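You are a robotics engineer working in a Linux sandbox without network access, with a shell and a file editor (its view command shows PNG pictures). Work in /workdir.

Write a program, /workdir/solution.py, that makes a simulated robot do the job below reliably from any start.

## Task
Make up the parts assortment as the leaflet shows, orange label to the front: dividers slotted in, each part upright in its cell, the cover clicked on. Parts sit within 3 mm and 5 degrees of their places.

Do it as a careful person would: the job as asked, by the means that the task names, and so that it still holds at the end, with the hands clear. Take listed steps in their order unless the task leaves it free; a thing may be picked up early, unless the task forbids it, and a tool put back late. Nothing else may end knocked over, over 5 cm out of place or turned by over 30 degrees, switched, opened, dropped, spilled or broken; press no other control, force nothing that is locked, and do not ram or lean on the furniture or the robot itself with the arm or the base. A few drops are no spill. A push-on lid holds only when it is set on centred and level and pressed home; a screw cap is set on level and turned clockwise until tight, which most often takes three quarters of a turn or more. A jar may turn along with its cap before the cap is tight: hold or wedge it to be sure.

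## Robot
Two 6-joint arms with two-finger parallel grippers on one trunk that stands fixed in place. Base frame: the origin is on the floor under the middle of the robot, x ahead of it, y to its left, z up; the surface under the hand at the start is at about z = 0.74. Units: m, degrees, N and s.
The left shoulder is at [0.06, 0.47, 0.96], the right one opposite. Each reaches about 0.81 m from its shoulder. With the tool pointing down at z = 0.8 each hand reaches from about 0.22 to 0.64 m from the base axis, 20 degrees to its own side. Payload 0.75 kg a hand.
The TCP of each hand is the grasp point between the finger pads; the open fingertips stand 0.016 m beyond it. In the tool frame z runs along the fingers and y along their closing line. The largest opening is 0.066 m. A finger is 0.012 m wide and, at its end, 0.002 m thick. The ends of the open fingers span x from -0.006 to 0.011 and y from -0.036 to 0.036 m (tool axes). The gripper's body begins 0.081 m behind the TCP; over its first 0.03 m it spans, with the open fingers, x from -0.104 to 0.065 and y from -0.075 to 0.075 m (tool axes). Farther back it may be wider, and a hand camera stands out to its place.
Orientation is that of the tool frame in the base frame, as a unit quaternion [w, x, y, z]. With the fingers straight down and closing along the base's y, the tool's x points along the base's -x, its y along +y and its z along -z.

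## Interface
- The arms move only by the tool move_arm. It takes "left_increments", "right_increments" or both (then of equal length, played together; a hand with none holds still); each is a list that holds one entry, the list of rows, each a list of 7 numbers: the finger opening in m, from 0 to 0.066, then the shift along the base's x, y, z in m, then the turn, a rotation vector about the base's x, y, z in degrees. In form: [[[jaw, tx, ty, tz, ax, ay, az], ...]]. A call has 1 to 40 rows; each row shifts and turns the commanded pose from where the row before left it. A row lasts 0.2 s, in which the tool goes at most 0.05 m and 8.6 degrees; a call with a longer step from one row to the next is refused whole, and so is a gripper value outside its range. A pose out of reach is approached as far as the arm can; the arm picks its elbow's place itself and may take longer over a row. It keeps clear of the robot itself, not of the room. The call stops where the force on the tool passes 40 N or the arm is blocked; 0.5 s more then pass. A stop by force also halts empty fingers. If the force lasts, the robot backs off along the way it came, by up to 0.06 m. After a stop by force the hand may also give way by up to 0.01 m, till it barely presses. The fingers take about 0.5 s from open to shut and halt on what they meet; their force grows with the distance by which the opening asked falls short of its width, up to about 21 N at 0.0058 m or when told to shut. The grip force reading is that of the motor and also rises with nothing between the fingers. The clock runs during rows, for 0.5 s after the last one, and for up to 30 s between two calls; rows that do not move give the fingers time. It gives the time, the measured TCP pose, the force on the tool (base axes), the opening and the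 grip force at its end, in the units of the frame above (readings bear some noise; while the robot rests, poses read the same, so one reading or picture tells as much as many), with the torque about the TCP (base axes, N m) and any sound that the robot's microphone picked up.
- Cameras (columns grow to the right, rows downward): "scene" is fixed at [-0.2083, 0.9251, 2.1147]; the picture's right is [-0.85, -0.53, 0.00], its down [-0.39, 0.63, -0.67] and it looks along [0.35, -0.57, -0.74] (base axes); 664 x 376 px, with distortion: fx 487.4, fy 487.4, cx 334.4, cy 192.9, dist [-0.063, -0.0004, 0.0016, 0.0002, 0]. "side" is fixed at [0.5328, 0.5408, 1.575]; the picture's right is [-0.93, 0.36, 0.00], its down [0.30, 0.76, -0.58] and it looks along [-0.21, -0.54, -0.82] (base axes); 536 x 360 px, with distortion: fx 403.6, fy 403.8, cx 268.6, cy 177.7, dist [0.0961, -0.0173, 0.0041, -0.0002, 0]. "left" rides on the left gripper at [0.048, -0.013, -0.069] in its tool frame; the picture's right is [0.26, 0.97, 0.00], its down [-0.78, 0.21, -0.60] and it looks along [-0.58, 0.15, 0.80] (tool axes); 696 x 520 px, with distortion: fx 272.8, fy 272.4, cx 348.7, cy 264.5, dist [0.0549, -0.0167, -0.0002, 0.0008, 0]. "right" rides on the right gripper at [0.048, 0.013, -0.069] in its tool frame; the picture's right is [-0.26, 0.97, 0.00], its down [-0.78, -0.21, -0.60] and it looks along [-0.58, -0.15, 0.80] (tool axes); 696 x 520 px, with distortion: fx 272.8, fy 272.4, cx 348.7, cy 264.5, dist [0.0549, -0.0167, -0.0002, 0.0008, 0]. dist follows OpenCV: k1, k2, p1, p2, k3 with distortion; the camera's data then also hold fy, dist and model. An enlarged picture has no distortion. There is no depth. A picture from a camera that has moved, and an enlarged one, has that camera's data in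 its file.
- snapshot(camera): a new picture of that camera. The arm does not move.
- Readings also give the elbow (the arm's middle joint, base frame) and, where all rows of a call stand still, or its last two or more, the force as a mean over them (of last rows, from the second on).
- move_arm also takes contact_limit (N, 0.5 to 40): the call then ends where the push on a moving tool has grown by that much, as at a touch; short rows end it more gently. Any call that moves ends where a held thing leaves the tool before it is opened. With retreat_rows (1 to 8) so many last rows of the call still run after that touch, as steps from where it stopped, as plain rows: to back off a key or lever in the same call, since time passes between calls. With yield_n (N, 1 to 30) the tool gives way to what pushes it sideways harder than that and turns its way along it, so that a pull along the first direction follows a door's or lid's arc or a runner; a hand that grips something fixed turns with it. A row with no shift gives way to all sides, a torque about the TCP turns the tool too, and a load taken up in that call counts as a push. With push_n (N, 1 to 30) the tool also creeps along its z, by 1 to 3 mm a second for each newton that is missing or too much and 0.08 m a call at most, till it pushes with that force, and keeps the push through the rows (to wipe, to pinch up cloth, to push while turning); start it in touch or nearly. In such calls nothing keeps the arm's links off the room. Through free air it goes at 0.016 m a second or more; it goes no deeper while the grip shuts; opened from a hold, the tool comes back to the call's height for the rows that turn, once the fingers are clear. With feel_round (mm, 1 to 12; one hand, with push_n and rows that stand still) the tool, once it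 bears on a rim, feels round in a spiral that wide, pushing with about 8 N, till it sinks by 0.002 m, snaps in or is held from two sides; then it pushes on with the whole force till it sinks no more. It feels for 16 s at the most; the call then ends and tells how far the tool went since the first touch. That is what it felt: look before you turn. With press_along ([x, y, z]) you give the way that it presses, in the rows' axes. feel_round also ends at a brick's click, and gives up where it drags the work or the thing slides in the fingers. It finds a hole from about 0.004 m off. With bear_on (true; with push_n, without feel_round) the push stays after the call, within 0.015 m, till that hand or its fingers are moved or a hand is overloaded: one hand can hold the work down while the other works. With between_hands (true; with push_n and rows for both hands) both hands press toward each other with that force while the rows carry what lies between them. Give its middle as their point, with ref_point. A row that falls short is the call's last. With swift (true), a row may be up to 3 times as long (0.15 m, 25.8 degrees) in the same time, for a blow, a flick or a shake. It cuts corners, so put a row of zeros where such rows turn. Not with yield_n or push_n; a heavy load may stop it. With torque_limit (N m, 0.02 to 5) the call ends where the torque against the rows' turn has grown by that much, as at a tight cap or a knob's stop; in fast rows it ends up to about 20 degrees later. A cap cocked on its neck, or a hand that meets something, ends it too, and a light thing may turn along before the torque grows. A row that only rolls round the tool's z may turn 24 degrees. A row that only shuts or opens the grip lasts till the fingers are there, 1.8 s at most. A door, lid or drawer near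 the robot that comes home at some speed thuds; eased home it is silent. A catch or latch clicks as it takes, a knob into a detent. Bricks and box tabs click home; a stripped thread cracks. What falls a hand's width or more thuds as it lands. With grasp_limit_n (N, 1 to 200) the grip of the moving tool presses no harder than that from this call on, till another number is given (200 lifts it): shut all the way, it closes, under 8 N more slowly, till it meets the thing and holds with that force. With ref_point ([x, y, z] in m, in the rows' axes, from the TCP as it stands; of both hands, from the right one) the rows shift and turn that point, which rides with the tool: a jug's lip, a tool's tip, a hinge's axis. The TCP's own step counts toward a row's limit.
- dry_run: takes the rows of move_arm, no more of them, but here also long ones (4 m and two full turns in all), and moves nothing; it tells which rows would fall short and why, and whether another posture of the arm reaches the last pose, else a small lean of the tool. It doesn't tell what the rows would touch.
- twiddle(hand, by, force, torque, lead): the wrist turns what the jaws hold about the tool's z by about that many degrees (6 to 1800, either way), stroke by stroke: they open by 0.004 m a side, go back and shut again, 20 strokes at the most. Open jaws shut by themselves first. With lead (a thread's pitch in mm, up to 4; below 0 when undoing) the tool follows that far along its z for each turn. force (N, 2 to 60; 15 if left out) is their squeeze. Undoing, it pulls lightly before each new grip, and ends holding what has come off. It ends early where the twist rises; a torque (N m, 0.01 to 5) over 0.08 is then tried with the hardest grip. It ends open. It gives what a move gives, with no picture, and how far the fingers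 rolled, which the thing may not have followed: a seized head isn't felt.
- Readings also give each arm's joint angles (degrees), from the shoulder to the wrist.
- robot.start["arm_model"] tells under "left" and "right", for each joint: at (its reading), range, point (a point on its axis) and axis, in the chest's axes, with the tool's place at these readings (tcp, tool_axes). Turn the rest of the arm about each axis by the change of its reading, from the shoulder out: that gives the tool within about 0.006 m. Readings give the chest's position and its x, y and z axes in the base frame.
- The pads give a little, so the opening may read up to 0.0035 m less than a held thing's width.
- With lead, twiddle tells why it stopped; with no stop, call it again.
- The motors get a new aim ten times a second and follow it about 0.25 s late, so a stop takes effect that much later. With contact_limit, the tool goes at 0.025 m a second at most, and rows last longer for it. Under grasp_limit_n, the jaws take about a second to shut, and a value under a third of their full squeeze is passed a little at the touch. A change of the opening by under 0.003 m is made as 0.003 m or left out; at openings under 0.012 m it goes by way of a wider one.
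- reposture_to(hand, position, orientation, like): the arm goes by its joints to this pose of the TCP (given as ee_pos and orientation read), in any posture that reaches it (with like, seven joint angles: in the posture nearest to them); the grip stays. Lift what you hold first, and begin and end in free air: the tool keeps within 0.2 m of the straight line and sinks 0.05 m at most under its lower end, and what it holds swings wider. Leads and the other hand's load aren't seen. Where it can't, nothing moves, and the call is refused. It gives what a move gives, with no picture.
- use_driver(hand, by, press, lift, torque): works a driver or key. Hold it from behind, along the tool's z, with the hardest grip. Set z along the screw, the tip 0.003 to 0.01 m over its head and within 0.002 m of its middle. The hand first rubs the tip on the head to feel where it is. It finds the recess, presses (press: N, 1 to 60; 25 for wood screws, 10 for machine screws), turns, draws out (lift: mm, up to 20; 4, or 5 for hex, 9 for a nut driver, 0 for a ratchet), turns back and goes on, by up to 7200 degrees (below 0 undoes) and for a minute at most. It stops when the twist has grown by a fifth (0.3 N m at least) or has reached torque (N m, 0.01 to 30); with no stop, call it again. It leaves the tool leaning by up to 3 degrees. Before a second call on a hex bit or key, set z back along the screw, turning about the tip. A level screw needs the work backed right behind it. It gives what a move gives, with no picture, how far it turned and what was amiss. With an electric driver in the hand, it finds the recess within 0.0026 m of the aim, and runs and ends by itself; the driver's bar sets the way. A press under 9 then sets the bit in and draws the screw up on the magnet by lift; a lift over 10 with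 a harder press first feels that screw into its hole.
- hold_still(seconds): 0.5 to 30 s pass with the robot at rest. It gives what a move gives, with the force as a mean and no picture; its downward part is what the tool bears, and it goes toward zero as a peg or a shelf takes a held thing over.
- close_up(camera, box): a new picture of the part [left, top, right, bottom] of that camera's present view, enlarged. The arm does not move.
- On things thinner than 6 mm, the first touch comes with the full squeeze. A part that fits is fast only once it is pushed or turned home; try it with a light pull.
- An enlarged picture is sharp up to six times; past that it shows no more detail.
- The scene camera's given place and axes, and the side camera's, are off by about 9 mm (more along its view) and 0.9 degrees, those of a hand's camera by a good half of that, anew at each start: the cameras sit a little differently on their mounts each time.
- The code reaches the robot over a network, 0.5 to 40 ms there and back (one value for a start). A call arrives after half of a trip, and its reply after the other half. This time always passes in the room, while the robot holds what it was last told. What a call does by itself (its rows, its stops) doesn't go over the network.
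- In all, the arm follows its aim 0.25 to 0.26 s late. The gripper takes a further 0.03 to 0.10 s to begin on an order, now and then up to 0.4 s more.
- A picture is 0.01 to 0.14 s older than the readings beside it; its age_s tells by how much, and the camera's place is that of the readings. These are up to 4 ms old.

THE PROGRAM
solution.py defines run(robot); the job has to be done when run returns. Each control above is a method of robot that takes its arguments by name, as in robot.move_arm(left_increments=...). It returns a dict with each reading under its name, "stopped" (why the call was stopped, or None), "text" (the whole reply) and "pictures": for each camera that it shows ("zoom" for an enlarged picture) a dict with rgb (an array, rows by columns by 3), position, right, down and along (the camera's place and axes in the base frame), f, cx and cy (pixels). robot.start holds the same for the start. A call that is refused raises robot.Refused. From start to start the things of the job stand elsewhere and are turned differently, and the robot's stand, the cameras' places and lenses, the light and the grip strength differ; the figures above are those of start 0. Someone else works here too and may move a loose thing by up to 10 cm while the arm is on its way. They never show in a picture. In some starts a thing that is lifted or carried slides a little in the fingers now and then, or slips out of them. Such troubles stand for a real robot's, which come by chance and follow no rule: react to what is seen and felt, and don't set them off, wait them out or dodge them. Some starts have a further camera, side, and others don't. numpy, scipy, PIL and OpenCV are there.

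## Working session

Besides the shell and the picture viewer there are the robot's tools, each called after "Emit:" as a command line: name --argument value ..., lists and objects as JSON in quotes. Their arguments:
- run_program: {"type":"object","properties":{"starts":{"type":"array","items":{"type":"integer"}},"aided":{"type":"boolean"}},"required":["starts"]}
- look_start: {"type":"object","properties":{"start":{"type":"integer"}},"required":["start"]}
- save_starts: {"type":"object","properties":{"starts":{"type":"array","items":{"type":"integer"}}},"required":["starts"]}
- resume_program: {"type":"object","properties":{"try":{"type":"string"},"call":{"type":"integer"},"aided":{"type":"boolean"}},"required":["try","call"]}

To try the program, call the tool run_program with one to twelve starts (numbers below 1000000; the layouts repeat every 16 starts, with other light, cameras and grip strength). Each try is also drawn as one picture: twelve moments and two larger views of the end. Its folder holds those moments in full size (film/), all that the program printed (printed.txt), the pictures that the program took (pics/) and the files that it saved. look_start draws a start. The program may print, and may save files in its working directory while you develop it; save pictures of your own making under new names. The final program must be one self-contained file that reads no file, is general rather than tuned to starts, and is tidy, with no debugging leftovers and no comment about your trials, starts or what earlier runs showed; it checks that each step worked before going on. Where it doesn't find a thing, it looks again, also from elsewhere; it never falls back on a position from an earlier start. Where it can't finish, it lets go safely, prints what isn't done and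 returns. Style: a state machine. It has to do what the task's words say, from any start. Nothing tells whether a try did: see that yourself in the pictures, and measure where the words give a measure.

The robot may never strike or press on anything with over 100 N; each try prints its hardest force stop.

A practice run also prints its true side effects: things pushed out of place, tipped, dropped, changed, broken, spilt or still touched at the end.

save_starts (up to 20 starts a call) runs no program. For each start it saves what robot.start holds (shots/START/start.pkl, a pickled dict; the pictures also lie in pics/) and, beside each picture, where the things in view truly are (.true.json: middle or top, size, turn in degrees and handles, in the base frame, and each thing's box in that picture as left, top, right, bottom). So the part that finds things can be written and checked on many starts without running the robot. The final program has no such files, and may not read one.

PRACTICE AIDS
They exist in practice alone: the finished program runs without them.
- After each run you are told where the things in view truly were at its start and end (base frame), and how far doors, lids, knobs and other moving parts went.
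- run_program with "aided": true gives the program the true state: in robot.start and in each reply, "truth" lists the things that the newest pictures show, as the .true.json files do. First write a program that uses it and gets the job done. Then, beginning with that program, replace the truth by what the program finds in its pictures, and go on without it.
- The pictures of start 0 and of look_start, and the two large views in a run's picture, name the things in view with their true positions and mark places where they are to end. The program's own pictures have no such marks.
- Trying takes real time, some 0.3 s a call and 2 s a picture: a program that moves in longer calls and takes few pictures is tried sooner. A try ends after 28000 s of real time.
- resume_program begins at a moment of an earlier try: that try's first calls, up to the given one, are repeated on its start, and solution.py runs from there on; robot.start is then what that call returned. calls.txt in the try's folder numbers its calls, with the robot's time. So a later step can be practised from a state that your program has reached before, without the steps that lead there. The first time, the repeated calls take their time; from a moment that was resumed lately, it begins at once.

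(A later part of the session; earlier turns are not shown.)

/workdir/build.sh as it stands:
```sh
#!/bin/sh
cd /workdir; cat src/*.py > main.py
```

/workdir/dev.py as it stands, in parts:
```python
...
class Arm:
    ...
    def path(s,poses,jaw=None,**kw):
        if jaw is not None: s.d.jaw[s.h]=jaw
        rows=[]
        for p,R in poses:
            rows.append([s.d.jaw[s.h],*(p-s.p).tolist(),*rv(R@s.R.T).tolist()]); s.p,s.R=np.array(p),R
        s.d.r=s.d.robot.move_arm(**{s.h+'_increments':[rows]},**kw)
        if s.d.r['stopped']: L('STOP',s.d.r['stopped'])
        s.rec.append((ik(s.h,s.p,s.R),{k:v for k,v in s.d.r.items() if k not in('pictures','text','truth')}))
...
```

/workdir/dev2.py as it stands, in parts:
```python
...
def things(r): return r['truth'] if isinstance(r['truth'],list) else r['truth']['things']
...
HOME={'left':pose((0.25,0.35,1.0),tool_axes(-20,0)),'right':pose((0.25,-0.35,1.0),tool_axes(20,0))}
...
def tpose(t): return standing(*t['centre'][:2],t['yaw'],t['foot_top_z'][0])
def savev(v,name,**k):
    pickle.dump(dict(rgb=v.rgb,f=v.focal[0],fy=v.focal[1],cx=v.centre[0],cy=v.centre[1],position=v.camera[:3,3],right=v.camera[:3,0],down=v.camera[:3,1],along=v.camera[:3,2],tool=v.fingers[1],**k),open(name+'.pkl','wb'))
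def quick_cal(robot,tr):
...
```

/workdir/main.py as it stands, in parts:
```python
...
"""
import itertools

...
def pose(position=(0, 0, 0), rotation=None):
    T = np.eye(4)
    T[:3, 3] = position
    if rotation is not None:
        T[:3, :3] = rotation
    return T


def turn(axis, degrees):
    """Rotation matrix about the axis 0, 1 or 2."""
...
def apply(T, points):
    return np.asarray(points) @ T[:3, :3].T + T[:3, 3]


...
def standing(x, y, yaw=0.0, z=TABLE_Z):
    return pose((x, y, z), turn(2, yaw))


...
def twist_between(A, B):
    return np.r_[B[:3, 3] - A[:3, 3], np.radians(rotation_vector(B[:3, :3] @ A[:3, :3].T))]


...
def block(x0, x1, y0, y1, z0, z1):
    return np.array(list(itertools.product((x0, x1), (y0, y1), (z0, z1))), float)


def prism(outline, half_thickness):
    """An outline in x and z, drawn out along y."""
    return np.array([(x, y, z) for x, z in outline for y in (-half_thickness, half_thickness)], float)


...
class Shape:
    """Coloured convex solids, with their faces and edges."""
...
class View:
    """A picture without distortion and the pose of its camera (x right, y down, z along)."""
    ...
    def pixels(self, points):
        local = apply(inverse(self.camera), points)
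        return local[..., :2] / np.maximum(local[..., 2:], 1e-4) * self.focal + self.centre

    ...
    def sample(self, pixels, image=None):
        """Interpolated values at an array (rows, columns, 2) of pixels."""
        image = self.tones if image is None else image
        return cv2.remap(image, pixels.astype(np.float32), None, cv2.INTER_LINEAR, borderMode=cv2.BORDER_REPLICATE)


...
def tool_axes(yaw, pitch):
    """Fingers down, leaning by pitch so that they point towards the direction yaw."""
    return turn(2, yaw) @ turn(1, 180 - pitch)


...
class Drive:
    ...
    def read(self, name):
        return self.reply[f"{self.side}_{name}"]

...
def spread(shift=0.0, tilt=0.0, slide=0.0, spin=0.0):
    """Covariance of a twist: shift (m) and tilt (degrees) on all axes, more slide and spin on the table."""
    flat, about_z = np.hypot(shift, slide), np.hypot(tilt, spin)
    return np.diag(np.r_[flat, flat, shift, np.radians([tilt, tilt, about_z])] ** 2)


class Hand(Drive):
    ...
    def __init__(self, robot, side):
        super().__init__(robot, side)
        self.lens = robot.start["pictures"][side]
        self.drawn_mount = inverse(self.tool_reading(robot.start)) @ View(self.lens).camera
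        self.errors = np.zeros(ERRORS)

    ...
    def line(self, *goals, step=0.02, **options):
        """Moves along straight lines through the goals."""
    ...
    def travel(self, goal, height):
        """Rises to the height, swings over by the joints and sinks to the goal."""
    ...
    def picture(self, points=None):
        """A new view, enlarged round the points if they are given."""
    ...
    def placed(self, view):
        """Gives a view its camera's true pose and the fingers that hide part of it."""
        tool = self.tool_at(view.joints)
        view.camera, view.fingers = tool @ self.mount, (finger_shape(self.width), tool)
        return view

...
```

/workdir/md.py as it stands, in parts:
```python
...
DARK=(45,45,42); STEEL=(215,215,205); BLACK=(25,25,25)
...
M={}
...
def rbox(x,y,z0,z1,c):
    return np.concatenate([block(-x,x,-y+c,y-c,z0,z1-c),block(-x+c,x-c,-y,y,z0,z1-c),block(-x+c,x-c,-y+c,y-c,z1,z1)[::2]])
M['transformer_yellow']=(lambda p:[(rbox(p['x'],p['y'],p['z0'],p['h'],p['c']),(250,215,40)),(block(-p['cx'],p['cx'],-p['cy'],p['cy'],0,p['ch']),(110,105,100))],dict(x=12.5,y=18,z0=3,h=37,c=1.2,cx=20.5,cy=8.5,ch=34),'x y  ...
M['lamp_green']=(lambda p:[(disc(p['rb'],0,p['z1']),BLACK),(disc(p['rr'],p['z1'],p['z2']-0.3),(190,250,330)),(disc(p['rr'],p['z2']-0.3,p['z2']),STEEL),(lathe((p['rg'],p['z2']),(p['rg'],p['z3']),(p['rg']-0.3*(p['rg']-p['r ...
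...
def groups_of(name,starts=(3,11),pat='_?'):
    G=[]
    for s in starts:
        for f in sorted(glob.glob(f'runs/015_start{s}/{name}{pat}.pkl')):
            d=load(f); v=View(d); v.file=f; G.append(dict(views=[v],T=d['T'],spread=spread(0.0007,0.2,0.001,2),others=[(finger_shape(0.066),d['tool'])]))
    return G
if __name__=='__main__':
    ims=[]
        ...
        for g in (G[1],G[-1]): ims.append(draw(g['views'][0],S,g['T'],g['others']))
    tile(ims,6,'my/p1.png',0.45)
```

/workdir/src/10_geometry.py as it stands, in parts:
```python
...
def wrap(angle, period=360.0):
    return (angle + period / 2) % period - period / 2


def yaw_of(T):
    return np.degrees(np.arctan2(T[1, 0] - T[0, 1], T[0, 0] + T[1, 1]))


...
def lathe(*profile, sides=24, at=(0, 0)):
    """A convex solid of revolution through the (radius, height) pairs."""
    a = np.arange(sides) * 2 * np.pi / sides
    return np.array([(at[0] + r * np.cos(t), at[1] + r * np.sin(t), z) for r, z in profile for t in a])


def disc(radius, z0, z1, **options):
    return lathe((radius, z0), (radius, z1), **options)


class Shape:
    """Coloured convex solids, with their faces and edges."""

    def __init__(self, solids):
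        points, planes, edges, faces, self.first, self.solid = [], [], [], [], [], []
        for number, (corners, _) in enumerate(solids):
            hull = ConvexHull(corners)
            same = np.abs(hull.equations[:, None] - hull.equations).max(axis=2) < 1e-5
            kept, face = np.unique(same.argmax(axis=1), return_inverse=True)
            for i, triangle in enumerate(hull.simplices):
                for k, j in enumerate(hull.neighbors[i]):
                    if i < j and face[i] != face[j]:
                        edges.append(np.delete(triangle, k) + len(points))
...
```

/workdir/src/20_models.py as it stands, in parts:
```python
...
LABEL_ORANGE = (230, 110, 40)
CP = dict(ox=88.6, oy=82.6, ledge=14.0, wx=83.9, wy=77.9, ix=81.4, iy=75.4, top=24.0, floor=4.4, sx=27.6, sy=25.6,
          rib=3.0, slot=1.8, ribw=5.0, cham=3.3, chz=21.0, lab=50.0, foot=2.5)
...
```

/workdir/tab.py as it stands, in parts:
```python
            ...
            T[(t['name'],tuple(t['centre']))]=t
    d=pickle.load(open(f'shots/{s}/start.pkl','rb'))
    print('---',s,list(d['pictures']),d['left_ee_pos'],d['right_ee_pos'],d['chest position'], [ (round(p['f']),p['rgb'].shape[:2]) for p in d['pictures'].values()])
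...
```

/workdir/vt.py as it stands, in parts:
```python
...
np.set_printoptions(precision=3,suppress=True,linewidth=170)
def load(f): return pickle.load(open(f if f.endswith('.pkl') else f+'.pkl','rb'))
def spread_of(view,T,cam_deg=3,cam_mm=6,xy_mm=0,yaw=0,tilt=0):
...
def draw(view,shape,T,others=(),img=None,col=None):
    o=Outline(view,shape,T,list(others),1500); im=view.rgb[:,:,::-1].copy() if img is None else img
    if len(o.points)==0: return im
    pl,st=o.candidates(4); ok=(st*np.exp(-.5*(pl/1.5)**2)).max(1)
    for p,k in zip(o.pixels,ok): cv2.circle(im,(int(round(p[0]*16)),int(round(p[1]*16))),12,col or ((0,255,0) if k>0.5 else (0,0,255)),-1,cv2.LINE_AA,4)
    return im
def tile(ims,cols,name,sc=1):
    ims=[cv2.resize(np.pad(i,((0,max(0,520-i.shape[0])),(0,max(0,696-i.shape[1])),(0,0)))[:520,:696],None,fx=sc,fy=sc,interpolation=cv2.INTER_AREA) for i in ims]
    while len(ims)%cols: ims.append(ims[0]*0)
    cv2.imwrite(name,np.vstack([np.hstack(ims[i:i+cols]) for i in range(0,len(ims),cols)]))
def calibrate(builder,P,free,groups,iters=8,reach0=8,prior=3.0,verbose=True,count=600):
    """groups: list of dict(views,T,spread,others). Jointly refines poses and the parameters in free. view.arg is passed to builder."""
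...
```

View /workdir/my/p1.png

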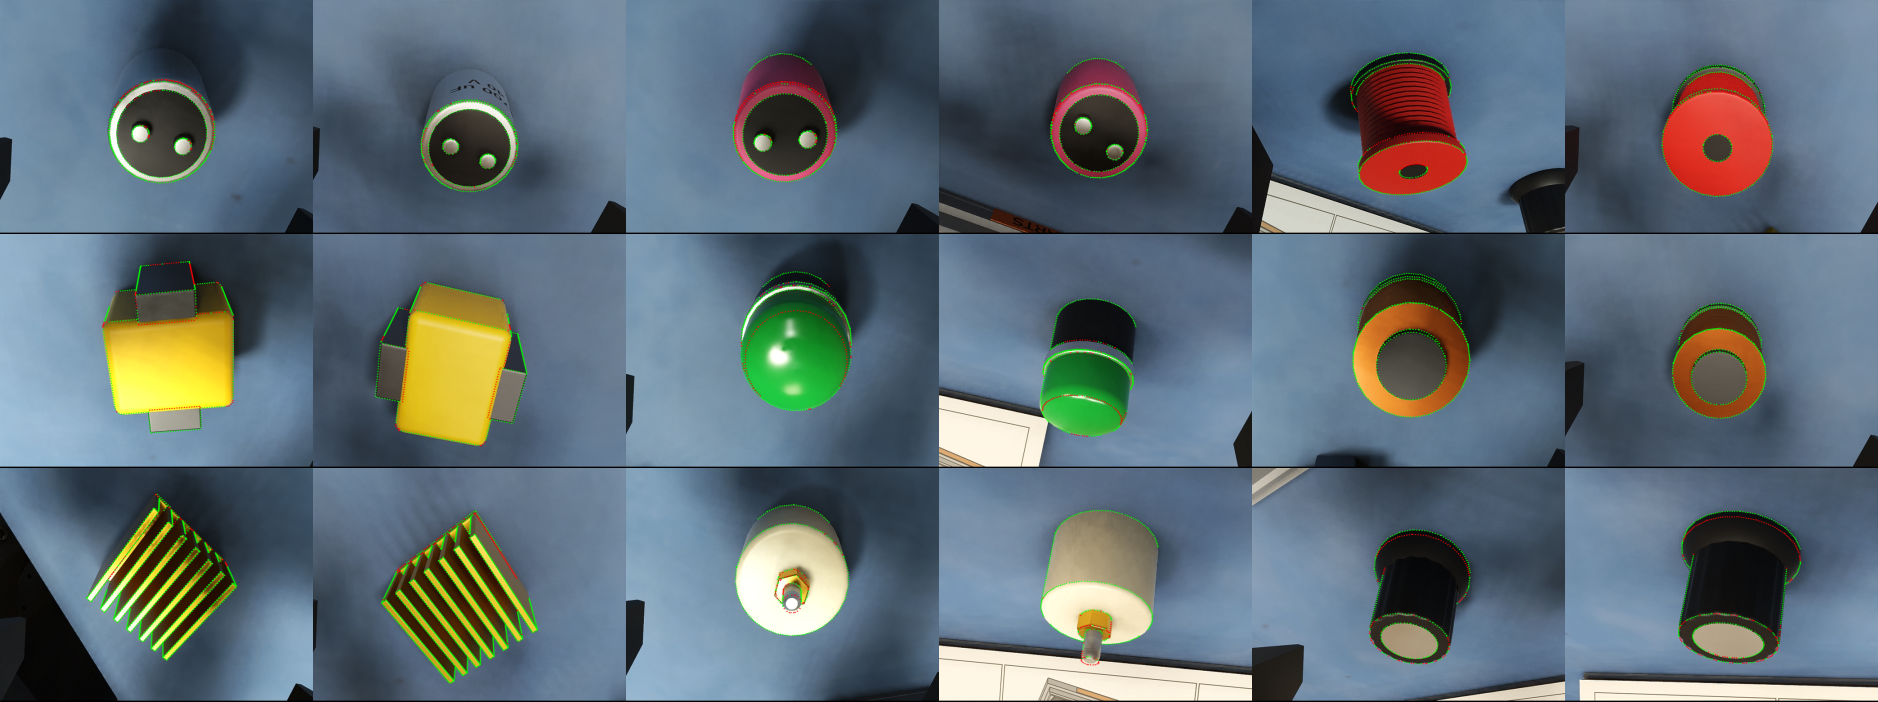

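```bash
cd /workdir; cat > t14.py <<'E'
from vt import *
import json
ims=[]
for s in range(16):
    st=load(f'shots/{s}/start.pkl'); v=View(st['pictures']['scene'])
    xs=np.arange(0.9,0.1,-0.0025); ys=np.arange(0.62,-0.55,-0.0025)
    P=np.stack([*np.meshgrid(xs,ys,indexing='ij'),np.full((len(xs),len(ys)),0.74)],-1)
    im=v.sample(v.pixels(P),v.rgb)[:,:,::-1].copy()
    t=json.load(open(f'shots/{s}/pics/000_scene.true.json')); t=t if isinstance(t,list) else t['things']
    px=lambda p:(int((0.62-p[1])/0.0025),int((0.9-p[0])/0.0025))
    for x in t:
        T=standing(*x['centre'][:2],x['yaw']); a,b=x['size'][0]/2,x['size'][1]/2
        cv2.polylines(im,[np.array([px(p) for p in apply(T,[[a,b,0],[-a,b,0],[-a,-b,0],[a,-b,0]])])],True,(0,255,255),1)
        if 'case' in x['name']: cv2.line(im,px(apply(T,[-.05,-b,0])),px(apply(T,[.05,-b,0])),(0,0,255),3); print(s,x['centre'][:2],x['yaw'],end=' | ')
    for x in (0.2,0.3): cv2.line(im,px((x,0.6)),px((x,-0.55)),(0,255,0),1)
    for y in (0.47,-0.47): cv2.circle(im,px((0.06,y)),int(0.58/0.0025),(255,0,255),1)
    cv2.putText(im,str(s),(5,20),0,0.7,(255,255,255),2); ims.append(im)
cv2.imwrite('my/p1.png',np.vstack([np.hstack(ims[i:i+4]) for i in range(0,16,4)]))
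E
python3 t14.py
```

```text
0 [0.47, -0.013] -99.0 | 1 [0.467, -0.037] 1.0 | 2 [0.361, -0.029] 115.0 | 3 [0.421, -0.034] -95.0 | 4 [0.561, -0.028] -95.0 | 5 [0.508, 0.025] -95.0 | 6 [0.403, -0.131] 62.0 | 7 [0.545, 0.047] -90.0 | 8 [0.408, 0.044] -164.0 | 9 [0.536, -0.085] 104.0 | 10 [0.45, -0.103] -86.0 | 11 [0.475, 0.03] -90.0 | 12 [0.5, -0.097] -169.0 | 13 [0.43, -0.055] -136.0 | 14 [0.471, 0.081] 180.0 | 15 [0.448, -0.135] -170.0 | 
```

View /workdir/my/p1.png

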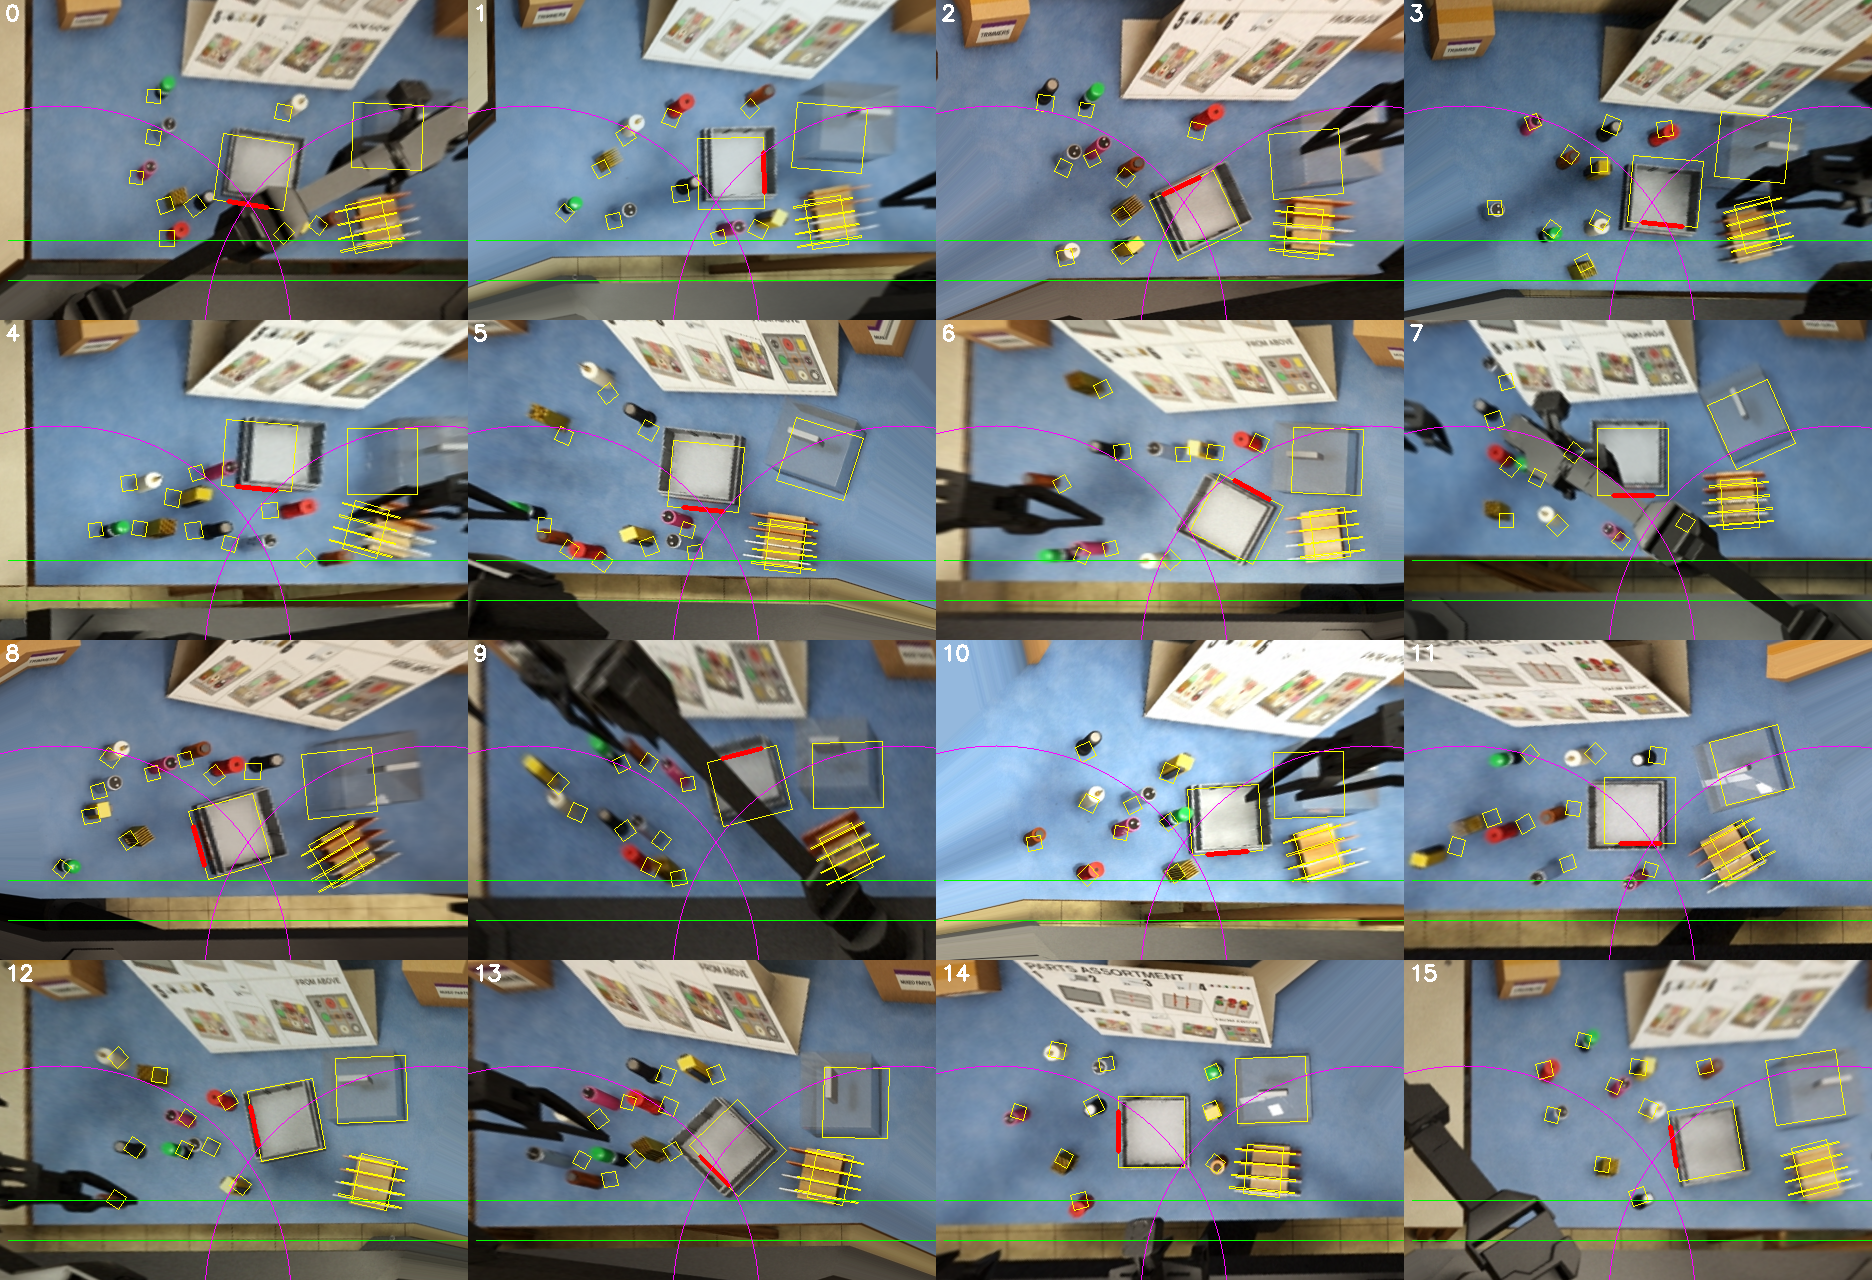

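```bash
cd /workdir
cat > md2.py <<'E'
from md import *
WHITE=(235,235,230); ORANGE=(225,115,40); WOOD=(205,170,105)
def divider(L,n,up,p,col):
    w,c,d,e,h=p['w'],p['c'],p['d'],p['e'],p['h']
    if up: out=[[(-n+w,0),(n-w,0),(n-w,h-c),(n-w-p['cw'],h),(-n+w+p['cw'],h),(-n+w,h-c)],[(n-w,0),(n+w,0),(n+w,d),(n-w,d)],[(n+w,0),(L-e,0),(L,e),(L,h),(n+w+p['cw'],h),(n+w,h-c)]]
    else: out=[[(-n+w+p['cw'],0),(n-w-p['cw'],0),(n-w,c),(n-w,h),(-n+w,h),(-n+w,c)],[(n-w,d),(n+w,d),(n+w,h),(n-w,h)],[(n+w+p['cw'],0),(L-e,0),(L,e),(L,h),(n+w,h),(n+w,c)]]
    out+=[[(-x,z) for x,z in o] for o in out[1:]]
    return [(prism(o,p['t']),col) for o in out]
def stand(p):
    s=[(block(-p['x'],p['x'],-p['y'],p['y'],0,p['top']),WOOD)]
    for k in range(4):
        d=divider(p['Lw'],p['nw'],True,p,WHITE) if k<2 else divider(p['Lo'],p['no'],False,p,ORANGE)
        s+=[(c+(0,(k-1.5)*p['pitch'],p['z']),col) for c,col in d]
    return s
PS=dict(x=45,y=62,top=11,Lw=80.5,Lo=74.5,nw=27.6,no=25.6,w=1.8,c=3,cw=1.5,d=10,e=3,h=20,t=1.5,pitch=33,z=4)
def handle(p): return [(rbox(p['x'],p['y'],p['z0'],p['h'],p['c']),(175,180,175))]
PH=dict(x=32,y=6,z0=51,h=71,c=1.5)
if __name__=='__main__':
    ims=[]
    for name,B,P,free in (('stand_divider',stand,PS,'x y top Lw Lo nw no w c cw d e t pitch z'),('cover_clear',handle,PH,'x y z0 c')):
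        G=groups_of(name); S=Shape(B(P)); sc=[]
        for g in G:
            for j in (0,1):
                v=View(load(g['views'][0].file.replace('.pkl',f'z{j}.pkl'))); g['views'].append(v)
            f=Fit(g['views'],S,g['T'],spread(0.001,0.2,0.003,1),g['others']); sc.append(f.score); g['truth']=g['T']; g['T']=f.T
        print(name,np.round(sc,2))
        P=calibrate(B,P,free.split(),G,iters=12,reach0=12); S=Shape(B(P))
        print(np.array([twist_between(g['truth'],g['T'])*[1e3,1e3,1e3,57,57,57] for g in G])[:,[0,1,2,5]].round(1).tolist())
        for g,j in ((G[0],1),(G[2],0),(G[-3],1),(G[-3],0)): ims.append(draw(g['views'][j],S,g['T'],g['others']))
    tile(ims,4,'my/p1.png',0.65)
E
time python3 md2.py
```

```text
stand_divider [0.9  0.92 0.85 0.81 0.83 0.82 0.85 0.85 0.74 0.82 0.77]
x=45.21(0.05) y=62.21(0.07) top=10.80(0.10) Lw=80.30(0.09) Lo=74.37(0.08) nw=27.57(0.03) no=25.61(0.06) w=1.98(0.02) c=1.83(0.11) cw=1.25(0.04) d=9.86(0.06) e=2.06(0.23) t=1.66(0.00) pitch=33.04(0.03) z=3.70(0.10)
scores [0.83 0.87 0.9  0.91 0.94]
[[-2.4, 0.3, 0.6, -0.1], [-2.5, 0.7, 0.8, -0.1], [-2.6, 0.5, 0.8, -0.0], [-2.9, 0.4, 1.0, -0.0], [-2.8, 0.6, 0.9, -0.0], [-1.1, 1.0, 1.6, -0.2], [-0.6, 1.2, 1.7, -0.3], [-1.1, 0.7, 1.9, -0.2], [-1.6, -0.2, 1.4, -0.5], [-0.6, 1.2, 2.0, -0.3], [-1.0, 0.9, 1.7, -0.3]]
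cover_clear [0.5  0.49 0.49 0.68 0.46 0.61 0.46 0.46 0.5  0.58 0.49]
x=34.68(0.05) y=6.77(0.01) z0=49.61(0.09) c=1.90(0.05)
scores [0.69 0.75 0.79 0.86 0.89]
[[-2.4, -2.4, 0.4, -0.5], [-2.7, -1.5, 0.8, -0.6], [-2.3, -2.5, 0.8, -0.6], [-6.7, -5.4, 1.5, -1.3], [-2.2, -1.7, 0.9, -0.6], [-1.7, -2.2, 0.3, -0.4], [-0.7, 0.6, 1.9, 0.5], [-0.3, 0.7, 1.9, 0.4], [-0.9, 0.2, 2.0, 0.4], [-1.9, -0.8, 0.8, -0.2], [-0.8, -0.0, 1.0, 0.5]]
real	0m11.001s
user	0m18.369s
sys	0m0.369s
```

View /workdir/my/p1.png

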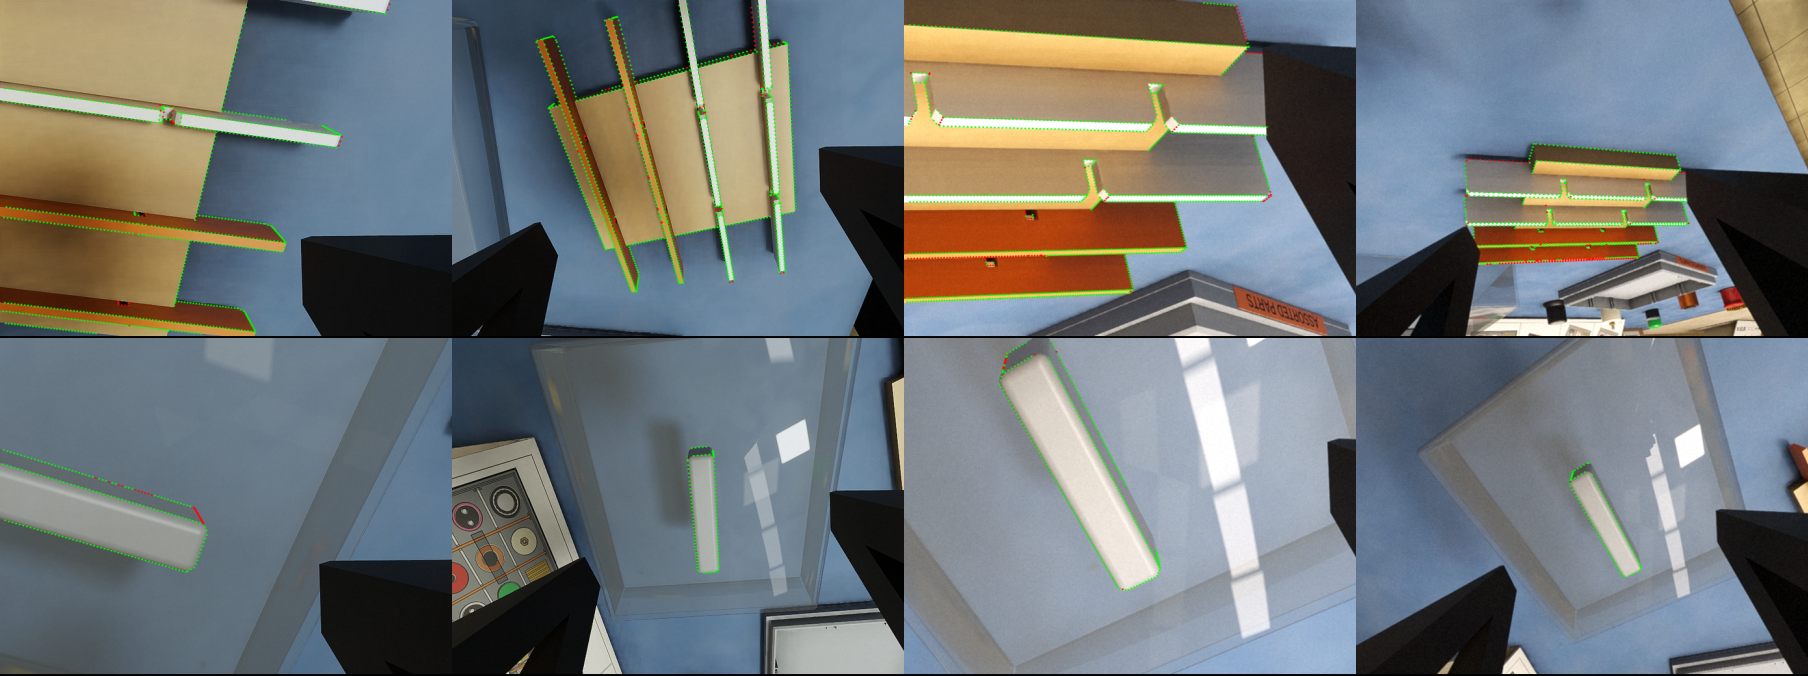

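```bash
cd /workdir; python3 - <<'E'
import re
s=open('src/10_geometry.py').read()
s=s.replace('''def disc(radius, z0, z1, **options):
    return lathe((radius, z0), (radius, z1), **options)
''','''def disc(radius, z0, z1, **options):
    return lathe((radius, z0), (radius, z1), **options)


def capped(radius, z0, z1, rounding):
    """A cylinder whose upper edge is rounded."""
    arc = np.radians([0, 30, 60, 90])
    return lathe((radius, z0), *zip(radius - rounding * (1 - np.cos(arc)), z1 - rounding * (1 - np.sin(arc))))


def bar(x, y, z0, z1, rounding):
    """A block of half sizes x and y whose upright and upper edges are rounded."""
    corner = capped(rounding, z0, z1, rounding)[::2]
    corner = corner[(corner[:, :2] > -1e-9).all(axis=1)] + (x - rounding, y - rounding, 0)
    return np.unique(np.concatenate([corner * (i, j, 1) for i in (-1, 1) for j in (-1, 1)]).round(6), axis=0)
''')
open('src/10_geometry.py','w').write(s)
s=open('src/20_models.py').read()
s=s.replace("ox=88.6, oy=82.6, ledge=14.0, wx=83.9, wy=77.9, ix=81.4, iy=75.4, top=24.0, floor=4.4, sx=27.6, sy=25.6","ox=88.4, oy=82.4, ledge=14.0, wx=83.6, wy=77.6, ix=81.0, iy=75.0, top=24.0, floor=4.0, sx=27.5, sy=25.5")
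open('src/20_models.py','w').write(s)
s=open('md.py').read()
s=s.replace("if __name__=='__main__':",'''def bar(x, y, z0, z1, rounding):
    corner = capped(rounding, z0, z1, rounding)[::2]
    corner = corner[(corner[:, :2] > -1e-9).all(axis=1)] + (x - rounding, y - rounding, 0)
    return np.concatenate([corner * (i, j, 1) for i in (-1, 1) for j in (-1, 1)])
def terms(p): return [x for k in (-1,1) for x in [(disc(p['rt'],p['h'],p['top']-0.5,sides=10,at=(k*p['xt'],0)),(110,110,100)),(disc(p['rt'],p['top']-0.5,p['top'],sides=10,at=(k*p['xt'],0)),STEEL)]]
M['capacitor_silver']=(lambda p:[(disc(p['r'],0,p['h']-p['c']),(190,250,330)),(capped(p['r'],p['h']-p['c']-.1,p['h'],p['c']),STEEL),(disc(p['rd'],p['h']-1,p['h']+0.2),DARK)]+terms(p),dict(r=17.5,h=44,c=1.5,rd=14.7,rt=2.8,xt=7.1,top=47.5),'h rd rt xt top')
M['capacitor_pink']=(lambda p:[(capped(p['r'],0,p['h'],p['c']),(240,90,150)),(disc(p['rd'],p['h']-1,p['h']+0.2),DARK)]+terms(p),dict(r=16.5,h=38,c=1.5,rd=13.5,rt=2.8,xt=7,top=42),'h rd rt xt top')
M['transformer_yellow']=(lambda p:[(bar(p['x'],p['y'],p['z0'],p['h'],p['c']),(250,215,40)),(block(-p['cx'],p['cx'],-p['cy'],p['cy'],0,p['ch']-.3),(60,70,90)),(block(-p['cx'],p['cx'],-p['cy'],p['cy'],p['ch']-.3,p['ch']),(130,120,110))],dict(x=13,y=18,z0=1,h=37,c=2,cx=20.5,cy=8,ch=35),'x z0 h cy ch')
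M['lamp_green']=(lambda p:[(disc(p['rb'],0,p['z1']),BLACK),(disc(p['rr'],p['z1'],p['z2']-0.3),(190,250,330)),(disc(p['rr'],p['z2']-0.3,p['z2']),STEEL),(capped(p['rg'],p['z2'],p['h'],p['c']),(35,190,60))],dict(rb=16,z1=20,rr=17.15,z2=24,rg=16,c=6,h=42),'rb z1 z2 rg c h')
M['rheostat_cream']=(lambda p:[(capped(p['r'],0,p['h'],p['c']),(255,245,205)),(disc(p['rn'],p['h'],p['zn']),(210,160,40)),(disc(p['rs'],p['zn'],p['top'],sides=12),(190,190,190))],dict(r=19,h=30,c=2,rn=5.5,zn=35.5,rs=2.6,top=46),'h c rn zn rs top')
M['knob_fluted']=(lambda p:[(lathe((p['r'],0),(p['r'],p['f']),(p['r']-1,p['f']+1.3),(p['rb'],p['f2'])),(35,35,35)),(capped(p['rb'],p['f'],p['h'],1),(35,35,35)),(disc(p['rd'],p['h']-1,p['h']+0.3),(165,155,140))],dict(r=20,f=2,f2=6,rb=15.6,h=33.7,rd=11.2),'f rb rd h')
M['choke_copper']=(M['choke_copper'][0],dict(rb=17.5,f=4,r=16.8,h=34,rc=9.9,top=36),'f r h rc top')
M['spool_red']=(M['spool_red'][0],dict(r=19,f=3,rw=17.2,h=35.8,rh=5),'f rw rh h')
M['cover_clear']=(lambda p:[(bar(p['x'],p['y'],p['z0'],p['h'],p['c']),(175,180,175))],dict(x=35,y=7,z0=50,h=71,c=2.5),'x y z0 c')
if __name__=='__main__':''')
s=s.replace("    tile(ims,6,'my/p1.png',0.45)","    tile(ims,7,'my/p1.png',0.38)")
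s=s.replace("print(np.array([twist_between(g['truth'],g['T'])*[1e3,1e3,1e3,57,57,57] for g in G])[:,[0,1,2,5]].round(1).tolist())","print('z',[round(float(g['T'][2,3]-.74)*1e3,1) for g in G],'yaw',[round(float(wrap(yaw_of(g['T'])-yaw_of(g['truth']))),1) for g in G])")
open('md.py','w').write(s)
E
sh build.sh; time python3 md.py
```

```text
capacitor_silver [0.76 0.78 0.86 0.86 0.79 0.87]
h=43.89(0.29) rd=14.71(0.02) rt=2.79(0.02) xt=7.13(0.02) top=47.35(0.30)
scores [0.84 0.85 0.87 0.89 0.92]
z [0.5, -0.2, -0.3, -0.0, -0.3, -0.4] yaw [-0.4, -0.6, -0.3, 0.1, -0.2, 0.0]
capacitor_pink [0.9  0.93 0.9  0.81 0.91 0.92 0.91]
h=38.14(0.14) rd=13.40(0.02) rt=2.79(0.02) xt=6.97(0.02) top=42.00(0.15)
scores [0.85 0.93 0.95 0.95 0.96]
z [3.8, 3.3, 3.6, 3.4, 0.9, 1.1, 0.8] yaw [0.0, -0.1, -0.0, -0.6, 0.1, -0.4, 0.3]
spool_red [0.85 0.78 0.82 0.86 0.84]
f=3.18(0.07) rw=17.19(0.04) rh=4.96(0.03) h=36.05(0.11)
scores [0.81 0.84 0.87 0.88 0.92]
z [-0.3, -0.0, 2.5, 2.4, 2.1] yaw [0.1, -2.1, 0.3, 0.8, -0.2]
transformer_yellow [0.7  0.65 0.73 0.75 0.7  0.6 ]
x=13.88(0.03) z0=1.83(0.28) h=36.40(0.22) cy=7.89(0.02) ch=35.94(0.22)
scores [0.85 0.87 0.91 0.93 0.93]
z [1.1, 1.0, 0.7, 1.8, 1.6, 2.2] yaw [-0.2, -0.5, -0.1, 0.7, 0.7, 0.8]
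lamp_green [0.93 0.81 0.9  0.88 0.87 0.88 0.87]
rb=16.01(0.05) z1=19.64(0.15) z2=23.98(0.13) rg=16.00(0.02) c=5.63(0.37) h=41.80(0.27)
scores [0.89 0.91 0.93 0.94 0.94]
z [1.2, 2.0, 1.4, 2.6, 2.9, 2.9, 3.7] yaw [-0.3, -0.0, -0.3, 0.4, -0.7, -0.4, -0.8]
choke_copper [0.91 0.9  0.9  0.91 0.89 0.91]
f=4.61(0.18) r=16.84(0.02) h=33.66(0.20) rc=9.89(0.02) top=36.31(0.21)
scores [0.95 0.96 0.96 0.96 0.97]
z [2.1, 2.0, 1.9, 1.8, 1.9, 1.6] yaw [-1.2, -0.7, -0.6, 0.5, 0.6, 0.1]
sink_gold [0.93 0.95 0.93 0.92 0.94 0.91]
x=18.03(0.04) y=17.99(0.04) f=4.64(0.17) t=0.93(0.00)
scores [0.93 0.94 0.94 0.96 0.97]
z [0.3, 0.5, 0.1, 2.0, 2.4, 2.3] yaw [-0.3, -0.3, -0.3, -0.2, -0.2, -0.1]
rheostat_cream [0.71 0.69 0.73 0.71 0.77]
h=29.71(0.15) c=1.54(0.19) rn=5.27(0.03) zn=35.59(0.15) rs=2.89(0.03) top=45.25(0.21)
scores [0.78 0.8  0.81 0.83 0.84]
z [2.6, 2.3, 2.3, 3.6, 3.7] yaw [0.3, -1.6, -0.3, -1.3, 1.7]
knob_fluted [0.66 0.63 0.63]
f=1.68(0.13) rb=15.62(0.04) rd=11.13(0.04) h=33.56(0.11)
scores [0.63 0.65 0.67 0.69 0.71]
z [3.1, 4.0, 3.4] yaw [-0.6, 2.3, 0.2]
cover_clear [0.82 0.85 0.82 0.87 0.97 0.85 0.86 0.74 0.94 0.76 0.62]
x=34.98(0.19) y=7.07(0.08) z0=48.76(0.29) c=3.20(0.40)
scores [0.58 0.76 0.8  0.87 0.93]
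z [-1.0, -0.6, -0.5, -0.2, -0.5, -1.1, 0.1, -0.2, 0.4, 1.5, -0.3] yaw [-0.5, -1.1, -0.5, -0.9, -0.5, -0.6, 0.4, 0.2, 0.8, -0.0, 0.6]
real	0m9.534s
user	0m14.346s
sys	0m0.291s
```

```bash
cd /workdir; cat > src/20_models.py <<'E'


# --------------------------------------------------------------------------------------------- things

TABLE_BLUE, MIRROR = (100, 130, 170), (190, 250, 330)
GREY, WHITE, STEEL, DARK, BLACK = (190, 190, 182), (235, 235, 230), (215, 215, 205), (45, 45, 42), (30, 30, 30)
ORANGE, WOOD = (225, 115, 40), (205, 170, 105)
FLOOR, LEDGE, RIM = 0.004, 0.014, 0.024
INNER, WALL, OUTER, SLOT = (81.0, 75.0), (83.6, 77.6), (88.4, 82.4), (27.5, 25.5)


def case_solids():
    """The long axis is x, and the label is on the side that faces -y."""
    solids = [block(-INNER[0], INNER[0], -INNER[1], INNER[1], 2.5, 4)]
    rib = [(1.8, 4), (1.8, 21), (3.3, 24), (5, 24), (5, 4)]
    for quarter in range(4):
        a, b = quarter % 2, 1 - quarter % 2
        pieces = [block(-OUTER[a], OUTER[a], WALL[b], OUTER[b], 2.5, 14), block(-WALL[a], WALL[a], INNER[b], WALL[b], 2.5, 24)]
        for slot, side in itertools.product((-SLOT[a], SLOT[a]), (-1, 1)):
            pieces.append(prism([(slot + side * x, z) for x, z in rib], 1.5) + (0, INNER[b] - 1.5, 0))
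        solids += [piece @ turn(2, 90 * quarter).T for piece in pieces]
    return [(solid, GREY) for solid in solids]


def divider_solids(white):
    """White dividers are notched from above, orange ones from below."""
    end, a, b = INNER[not white] - 0.5, SLOT[not white] - 1.9, SLOT[not white] + 1.9
    mouth, neck, back = (20, 18, 0) if white else (0, 2, 20)
    middle = [(side * x, z) for side in (-1, 1) for x, z in ((a, back), (a, neck), (a - 1.3, mouth))]
    bridge = [(a, back), (b, back), (b, 10), (a, 10)]
    wing = [(b, back), (b, neck), (b + 1.3, mouth), (end, 20), (end, 2), (end - 2, 0)]
    outlines = [middle] + [[(side * x, z) for x, z in outline] for outline in (bridge, wing) for side in (-1, 1)]
    return [(prism(outline, 1.6), WHITE if white else ORANGE) for outline in outlines]


def capacitor_solids(body, seal, height):
    terminals = [(disc(2.8, height + z0, height + z1, sides=10, at=(x, 0)), colour)
                 for x in (-7, 7) for z0, z1, colour in ((0, 3.2, (110, 110, 100)), (3.2, 3.7, STEEL))]
    return body + [(disc(seal, height - 1, height + 0.2), DARK)] + terminals


def heat_sink_solids():
    fins = [(block(x - 0.93, x + 0.93, -18, 18, z0, z1), colour) for x in np.linspace(-17.1, 17.1, 7)
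            for z0, z1, colour in ((4.6, 34.8, (150, 110, 40)), (34.8, 35, (250, 205, 60)))]
    return [(block(-18, 18, -18, 18, 0, 4.6), (150, 100, 20))] + fins


def finger_solids(opening):
    """Both fingers in the tool frame."""
    tip, root = block(-2.7, 7.2, 0.2, 1.9, 16.3, 16.3), block(-27.2, 22.7, 6.6, 28.8, -55, -55)
    finger = np.concatenate([tip[::2], root[::2]]) + (0, 500 * opening, 0)
    return [(finger * (1, side, 1), (5, 5, 5)) for side in (1, -1)]


@functools.lru_cache(maxsize=64)
def gripper_shape(opening):
    """The fingers, the camera and the gripper's body in the tool frame."""
    housing = [block(-32, 26, -75, 75, -81, -55), block(36, 65, -26, 26, -81, -57), block(-110, 65, -75, 75, -160, -81)]
    return Shape(finger_solids(opening) + [(solid, BLACK) for solid in housing])


def placed_solids(solids, T):
    return [(corners @ T[:3, :3].T + 1000 * T[:3, 3], colour) for corners, colour in solids]


class Thing:
    """A thing of the job: how it looks, how it is gripped, where it belongs and what is known of it.

    `period` is the turn that leaves it looking the same (0: any), `grips` gives its width for each direction
    of the tool in its own axes, `height` is where the pads take it, and `seat` is its pose in the case.
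    """

    def __init__(self, name, kind, solids, period=0, grips=None, height=0, seat=None, unseen=()):
        self.name, self.kind, self.solids, self.shape = name, kind, solids, Shape(solids)
        self.body = Shape(solids + list(unseen)) if unseen else self.shape
        self.period, self.grips, self.height, self.seat = period, grips, height / 1000, seat
        self.T, self.seated, self.tries = None, False, 0


def part(name, column, row, height, grips, solids, period=0):
    """Columns count from the left and rows from the back, with the label at the front."""
    seat = standing((column - 1) * SLOT[0] / 500, (1 - row) * SLOT[1] / 500, z=FLOOR)
    grips = dict.fromkeys(range(0, 180, 15), grips) if np.isscalar(grips) else grips
    return Thing(name, "part", solids, period, grips, height, seat)


def leaflet():
    """The things that go into the case, in the leaflet's order."""
    white = [Thing("white divider", "divider", divider_solids(True), 180, {0: 3}, 18, standing(0, y / 1000, 0, FLOOR))
             for y in (SLOT[1], -SLOT[1])]
    orange = [Thing("orange divider", "divider", divider_solids(False), 180, {0: 3}, 18, standing(x / 1000, 0, 90, FLOOR))
              for x in (-SLOT[0], SLOT[0])]
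    parts = [
        part("yellow transformer", 2, 0, 28, {0: 36, 90: 41}, period=180, solids=[
            (bar(13.9, 18, 1.8, 36.6, 2), (250, 215, 40)), (block(-20.5, 20.5, -7.9, 7.9, 0, 35.7), (60, 70, 90)),
            (block(-20.5, 20.5, -7.9, 7.9, 35.7, 36), (130, 120, 110))]),
        part("red spool", 1, 0, 29, 38, [
            (disc(19, 0, 3.1), BLACK), (disc(17.2, 3.1, 32.9), (220, 30, 30)), (disc(19, 32.9, 36), (220, 45, 35)),
            (disc(5, 35, 36.2, sides=16), DARK)]),
        part("silver capacitor", 0, 0, 33, 35, period=180, solids=capacitor_solids(
            [(disc(17.5, 0, 42.4), MIRROR), (capped(17.5, 42.3, 43.9, 1.5), STEEL)], 14.7, 43.9)),
        part("pink capacitor", 2, 1, 29, 33, period=180, solids=capacitor_solids(
            [(capped(16.6, 0, 38.3, 1.5), (240, 90, 150))], 13.5, 38.3)),
        part("copper choke", 1, 1, 26, 34, [
            (disc(17.5, 0, 4.5), DARK), (disc(16.85, 4.5, 33.4), (170, 85, 45)), (disc(16.85, 33.4, 33.7), (225, 125, 40)),
            (disc(9.9, 33.7, 36.3), (100, 95, 90))]),
        part("green lamp", 0, 1, 28, 34, [
            (disc(16.1, 0, 19.8), BLACK), (disc(17.25, 19.8, 23.8), MIRROR), (disc(17.25, 23.8, 24.1), STEEL),
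            (capped(16.1, 24.1, 42.3, 5.7), (35, 190, 60))]),
        part("gold heat sink", 0, 2, 27, {0: 36, 90: 36}, heat_sink_solids(), period=180),
        part("cream rheostat", 1, 2, 24, 38, [
            (capped(19.15, 0, 30, 1.6), (255, 245, 205)), (disc(5.3, 30, 35.8), (210, 160, 40)),
            (disc(2.9, 35.8, 45.6, sides=12), (190, 190, 190))]),
        part("black knob", 2, 2, 26, 31, [
            (lathe((20.1, 0), (20.1, 1.7), (19.1, 3), (15.7, 6)), BLACK), (capped(15.7, 1.7, 33.8, 1), BLACK),
            (disc(11.2, 33, 34.1), (165, 155, 140))])]
    cover = Thing("cover", "cover", [(bar(35, 7.05, 49, 71, 3), (175, 180, 175))], 180, {0: 14}, 62,
                  standing(0, 0, z=LEDGE), unseen=[(block(-87.5, 87.5, -81.5, 81.5, 0, 49), TABLE_BLUE)])
    return white + orange + parts + [cover]


GROOVES = [standing(0, y, z=0.004) for y in (-0.0495, -0.0165, 0.0165, 0.0495)]
STAND = [(block(-45.1, 45.1, -62.1, 62.1, 0, 11), WOOD)]
CASE = Shape(case_solids())
E
sed -i 's/^import itertools$/import functools\nimport itertools/' src/10_geometry.py
sed -i 's/view.camera, view.fingers = tool @ self.mount, (finger_shape(self.width), tool)/view.camera, view.fingers = tool @ self.mount, (Shape(finger_solids(self.width)), tool)/' src/50_hand.py
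sed -i 's/^def load(f)/def finger_shape(w): return Shape(finger_solids(w))\ndef load(f)/' vt.py
sh build.sh; python3 -c "
from main import *
import time; t=time.time(); L=leaflet(); print(time.time()-t,[(x.name,len(x.shape.normals)) for x in L])"
cat > solution.py <<'E'
import sys; sys.path.insert(0,'/workdir')
from dev2 import *
def run(robot):
    tr={}
    for t in things(robot.start): tr.setdefault(t['name'],t)
    hs,C,G=quick_cal(robot,tr)
    allt=[(t['name'],G@tpose(t)) for t in things(robot.start)]
    for H in hs:
        s=1 if H.side=='left' else -1
        for k,(x,y,z,yaw) in enumerate(((0.28,0.36,1.0,-15),(0.29,0.10,1.0,-25),(0.5,0.22,0.98,-15))):
            X=pose((x,s*y,z),tool_axes(s*yaw,0)); H.travel(X,0.95); v=H.picture(); savev(v,f'{H.side}{k}',all=allt)
            for name,t in tr.items():
                if 'divider' in name and 'stand' not in name or 'case' in name: continue
                T=G@tpose(t); c=T[:3,3]+[0,0,t['size'][2]/2]; r=0.09 if 'stand' in name else 0.045
                near=min((((a,b) for a in (0,1,2) for b in (1,-1))),key=lambda ab:np.hypot(c[0]-(0.36,0.37,0.58)[ab[0]],c[1]-ab[1]*(0.36,0.08,0.22)[ab[0]]))
                if near!=(k,s): continue
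                if 'cover' in name: c[2]+=0.025
                savev(H.picture(c+block(-r,r,-r,r,-.02,.02)),f"{name.split()[-1]}_{name.split()[0]}",T=T,all=allt)
        H.travel(HOME[H.side],0.95)
E
```

```text
0.07281064987182617 [('white divider', 36), ('white divider', 36), ('orange divider', 36), ('orange divider', 36), ('yellow transformer', 86), ('red spool', 96), ('silver capacitor', 198), ('pink capacitor', 172), ('copper choke', 104), ('green lamp', 176), ('gold heat sink', 90), ('cream rheostat', 138), ('black knob', 198), ('cover', 74)]
```

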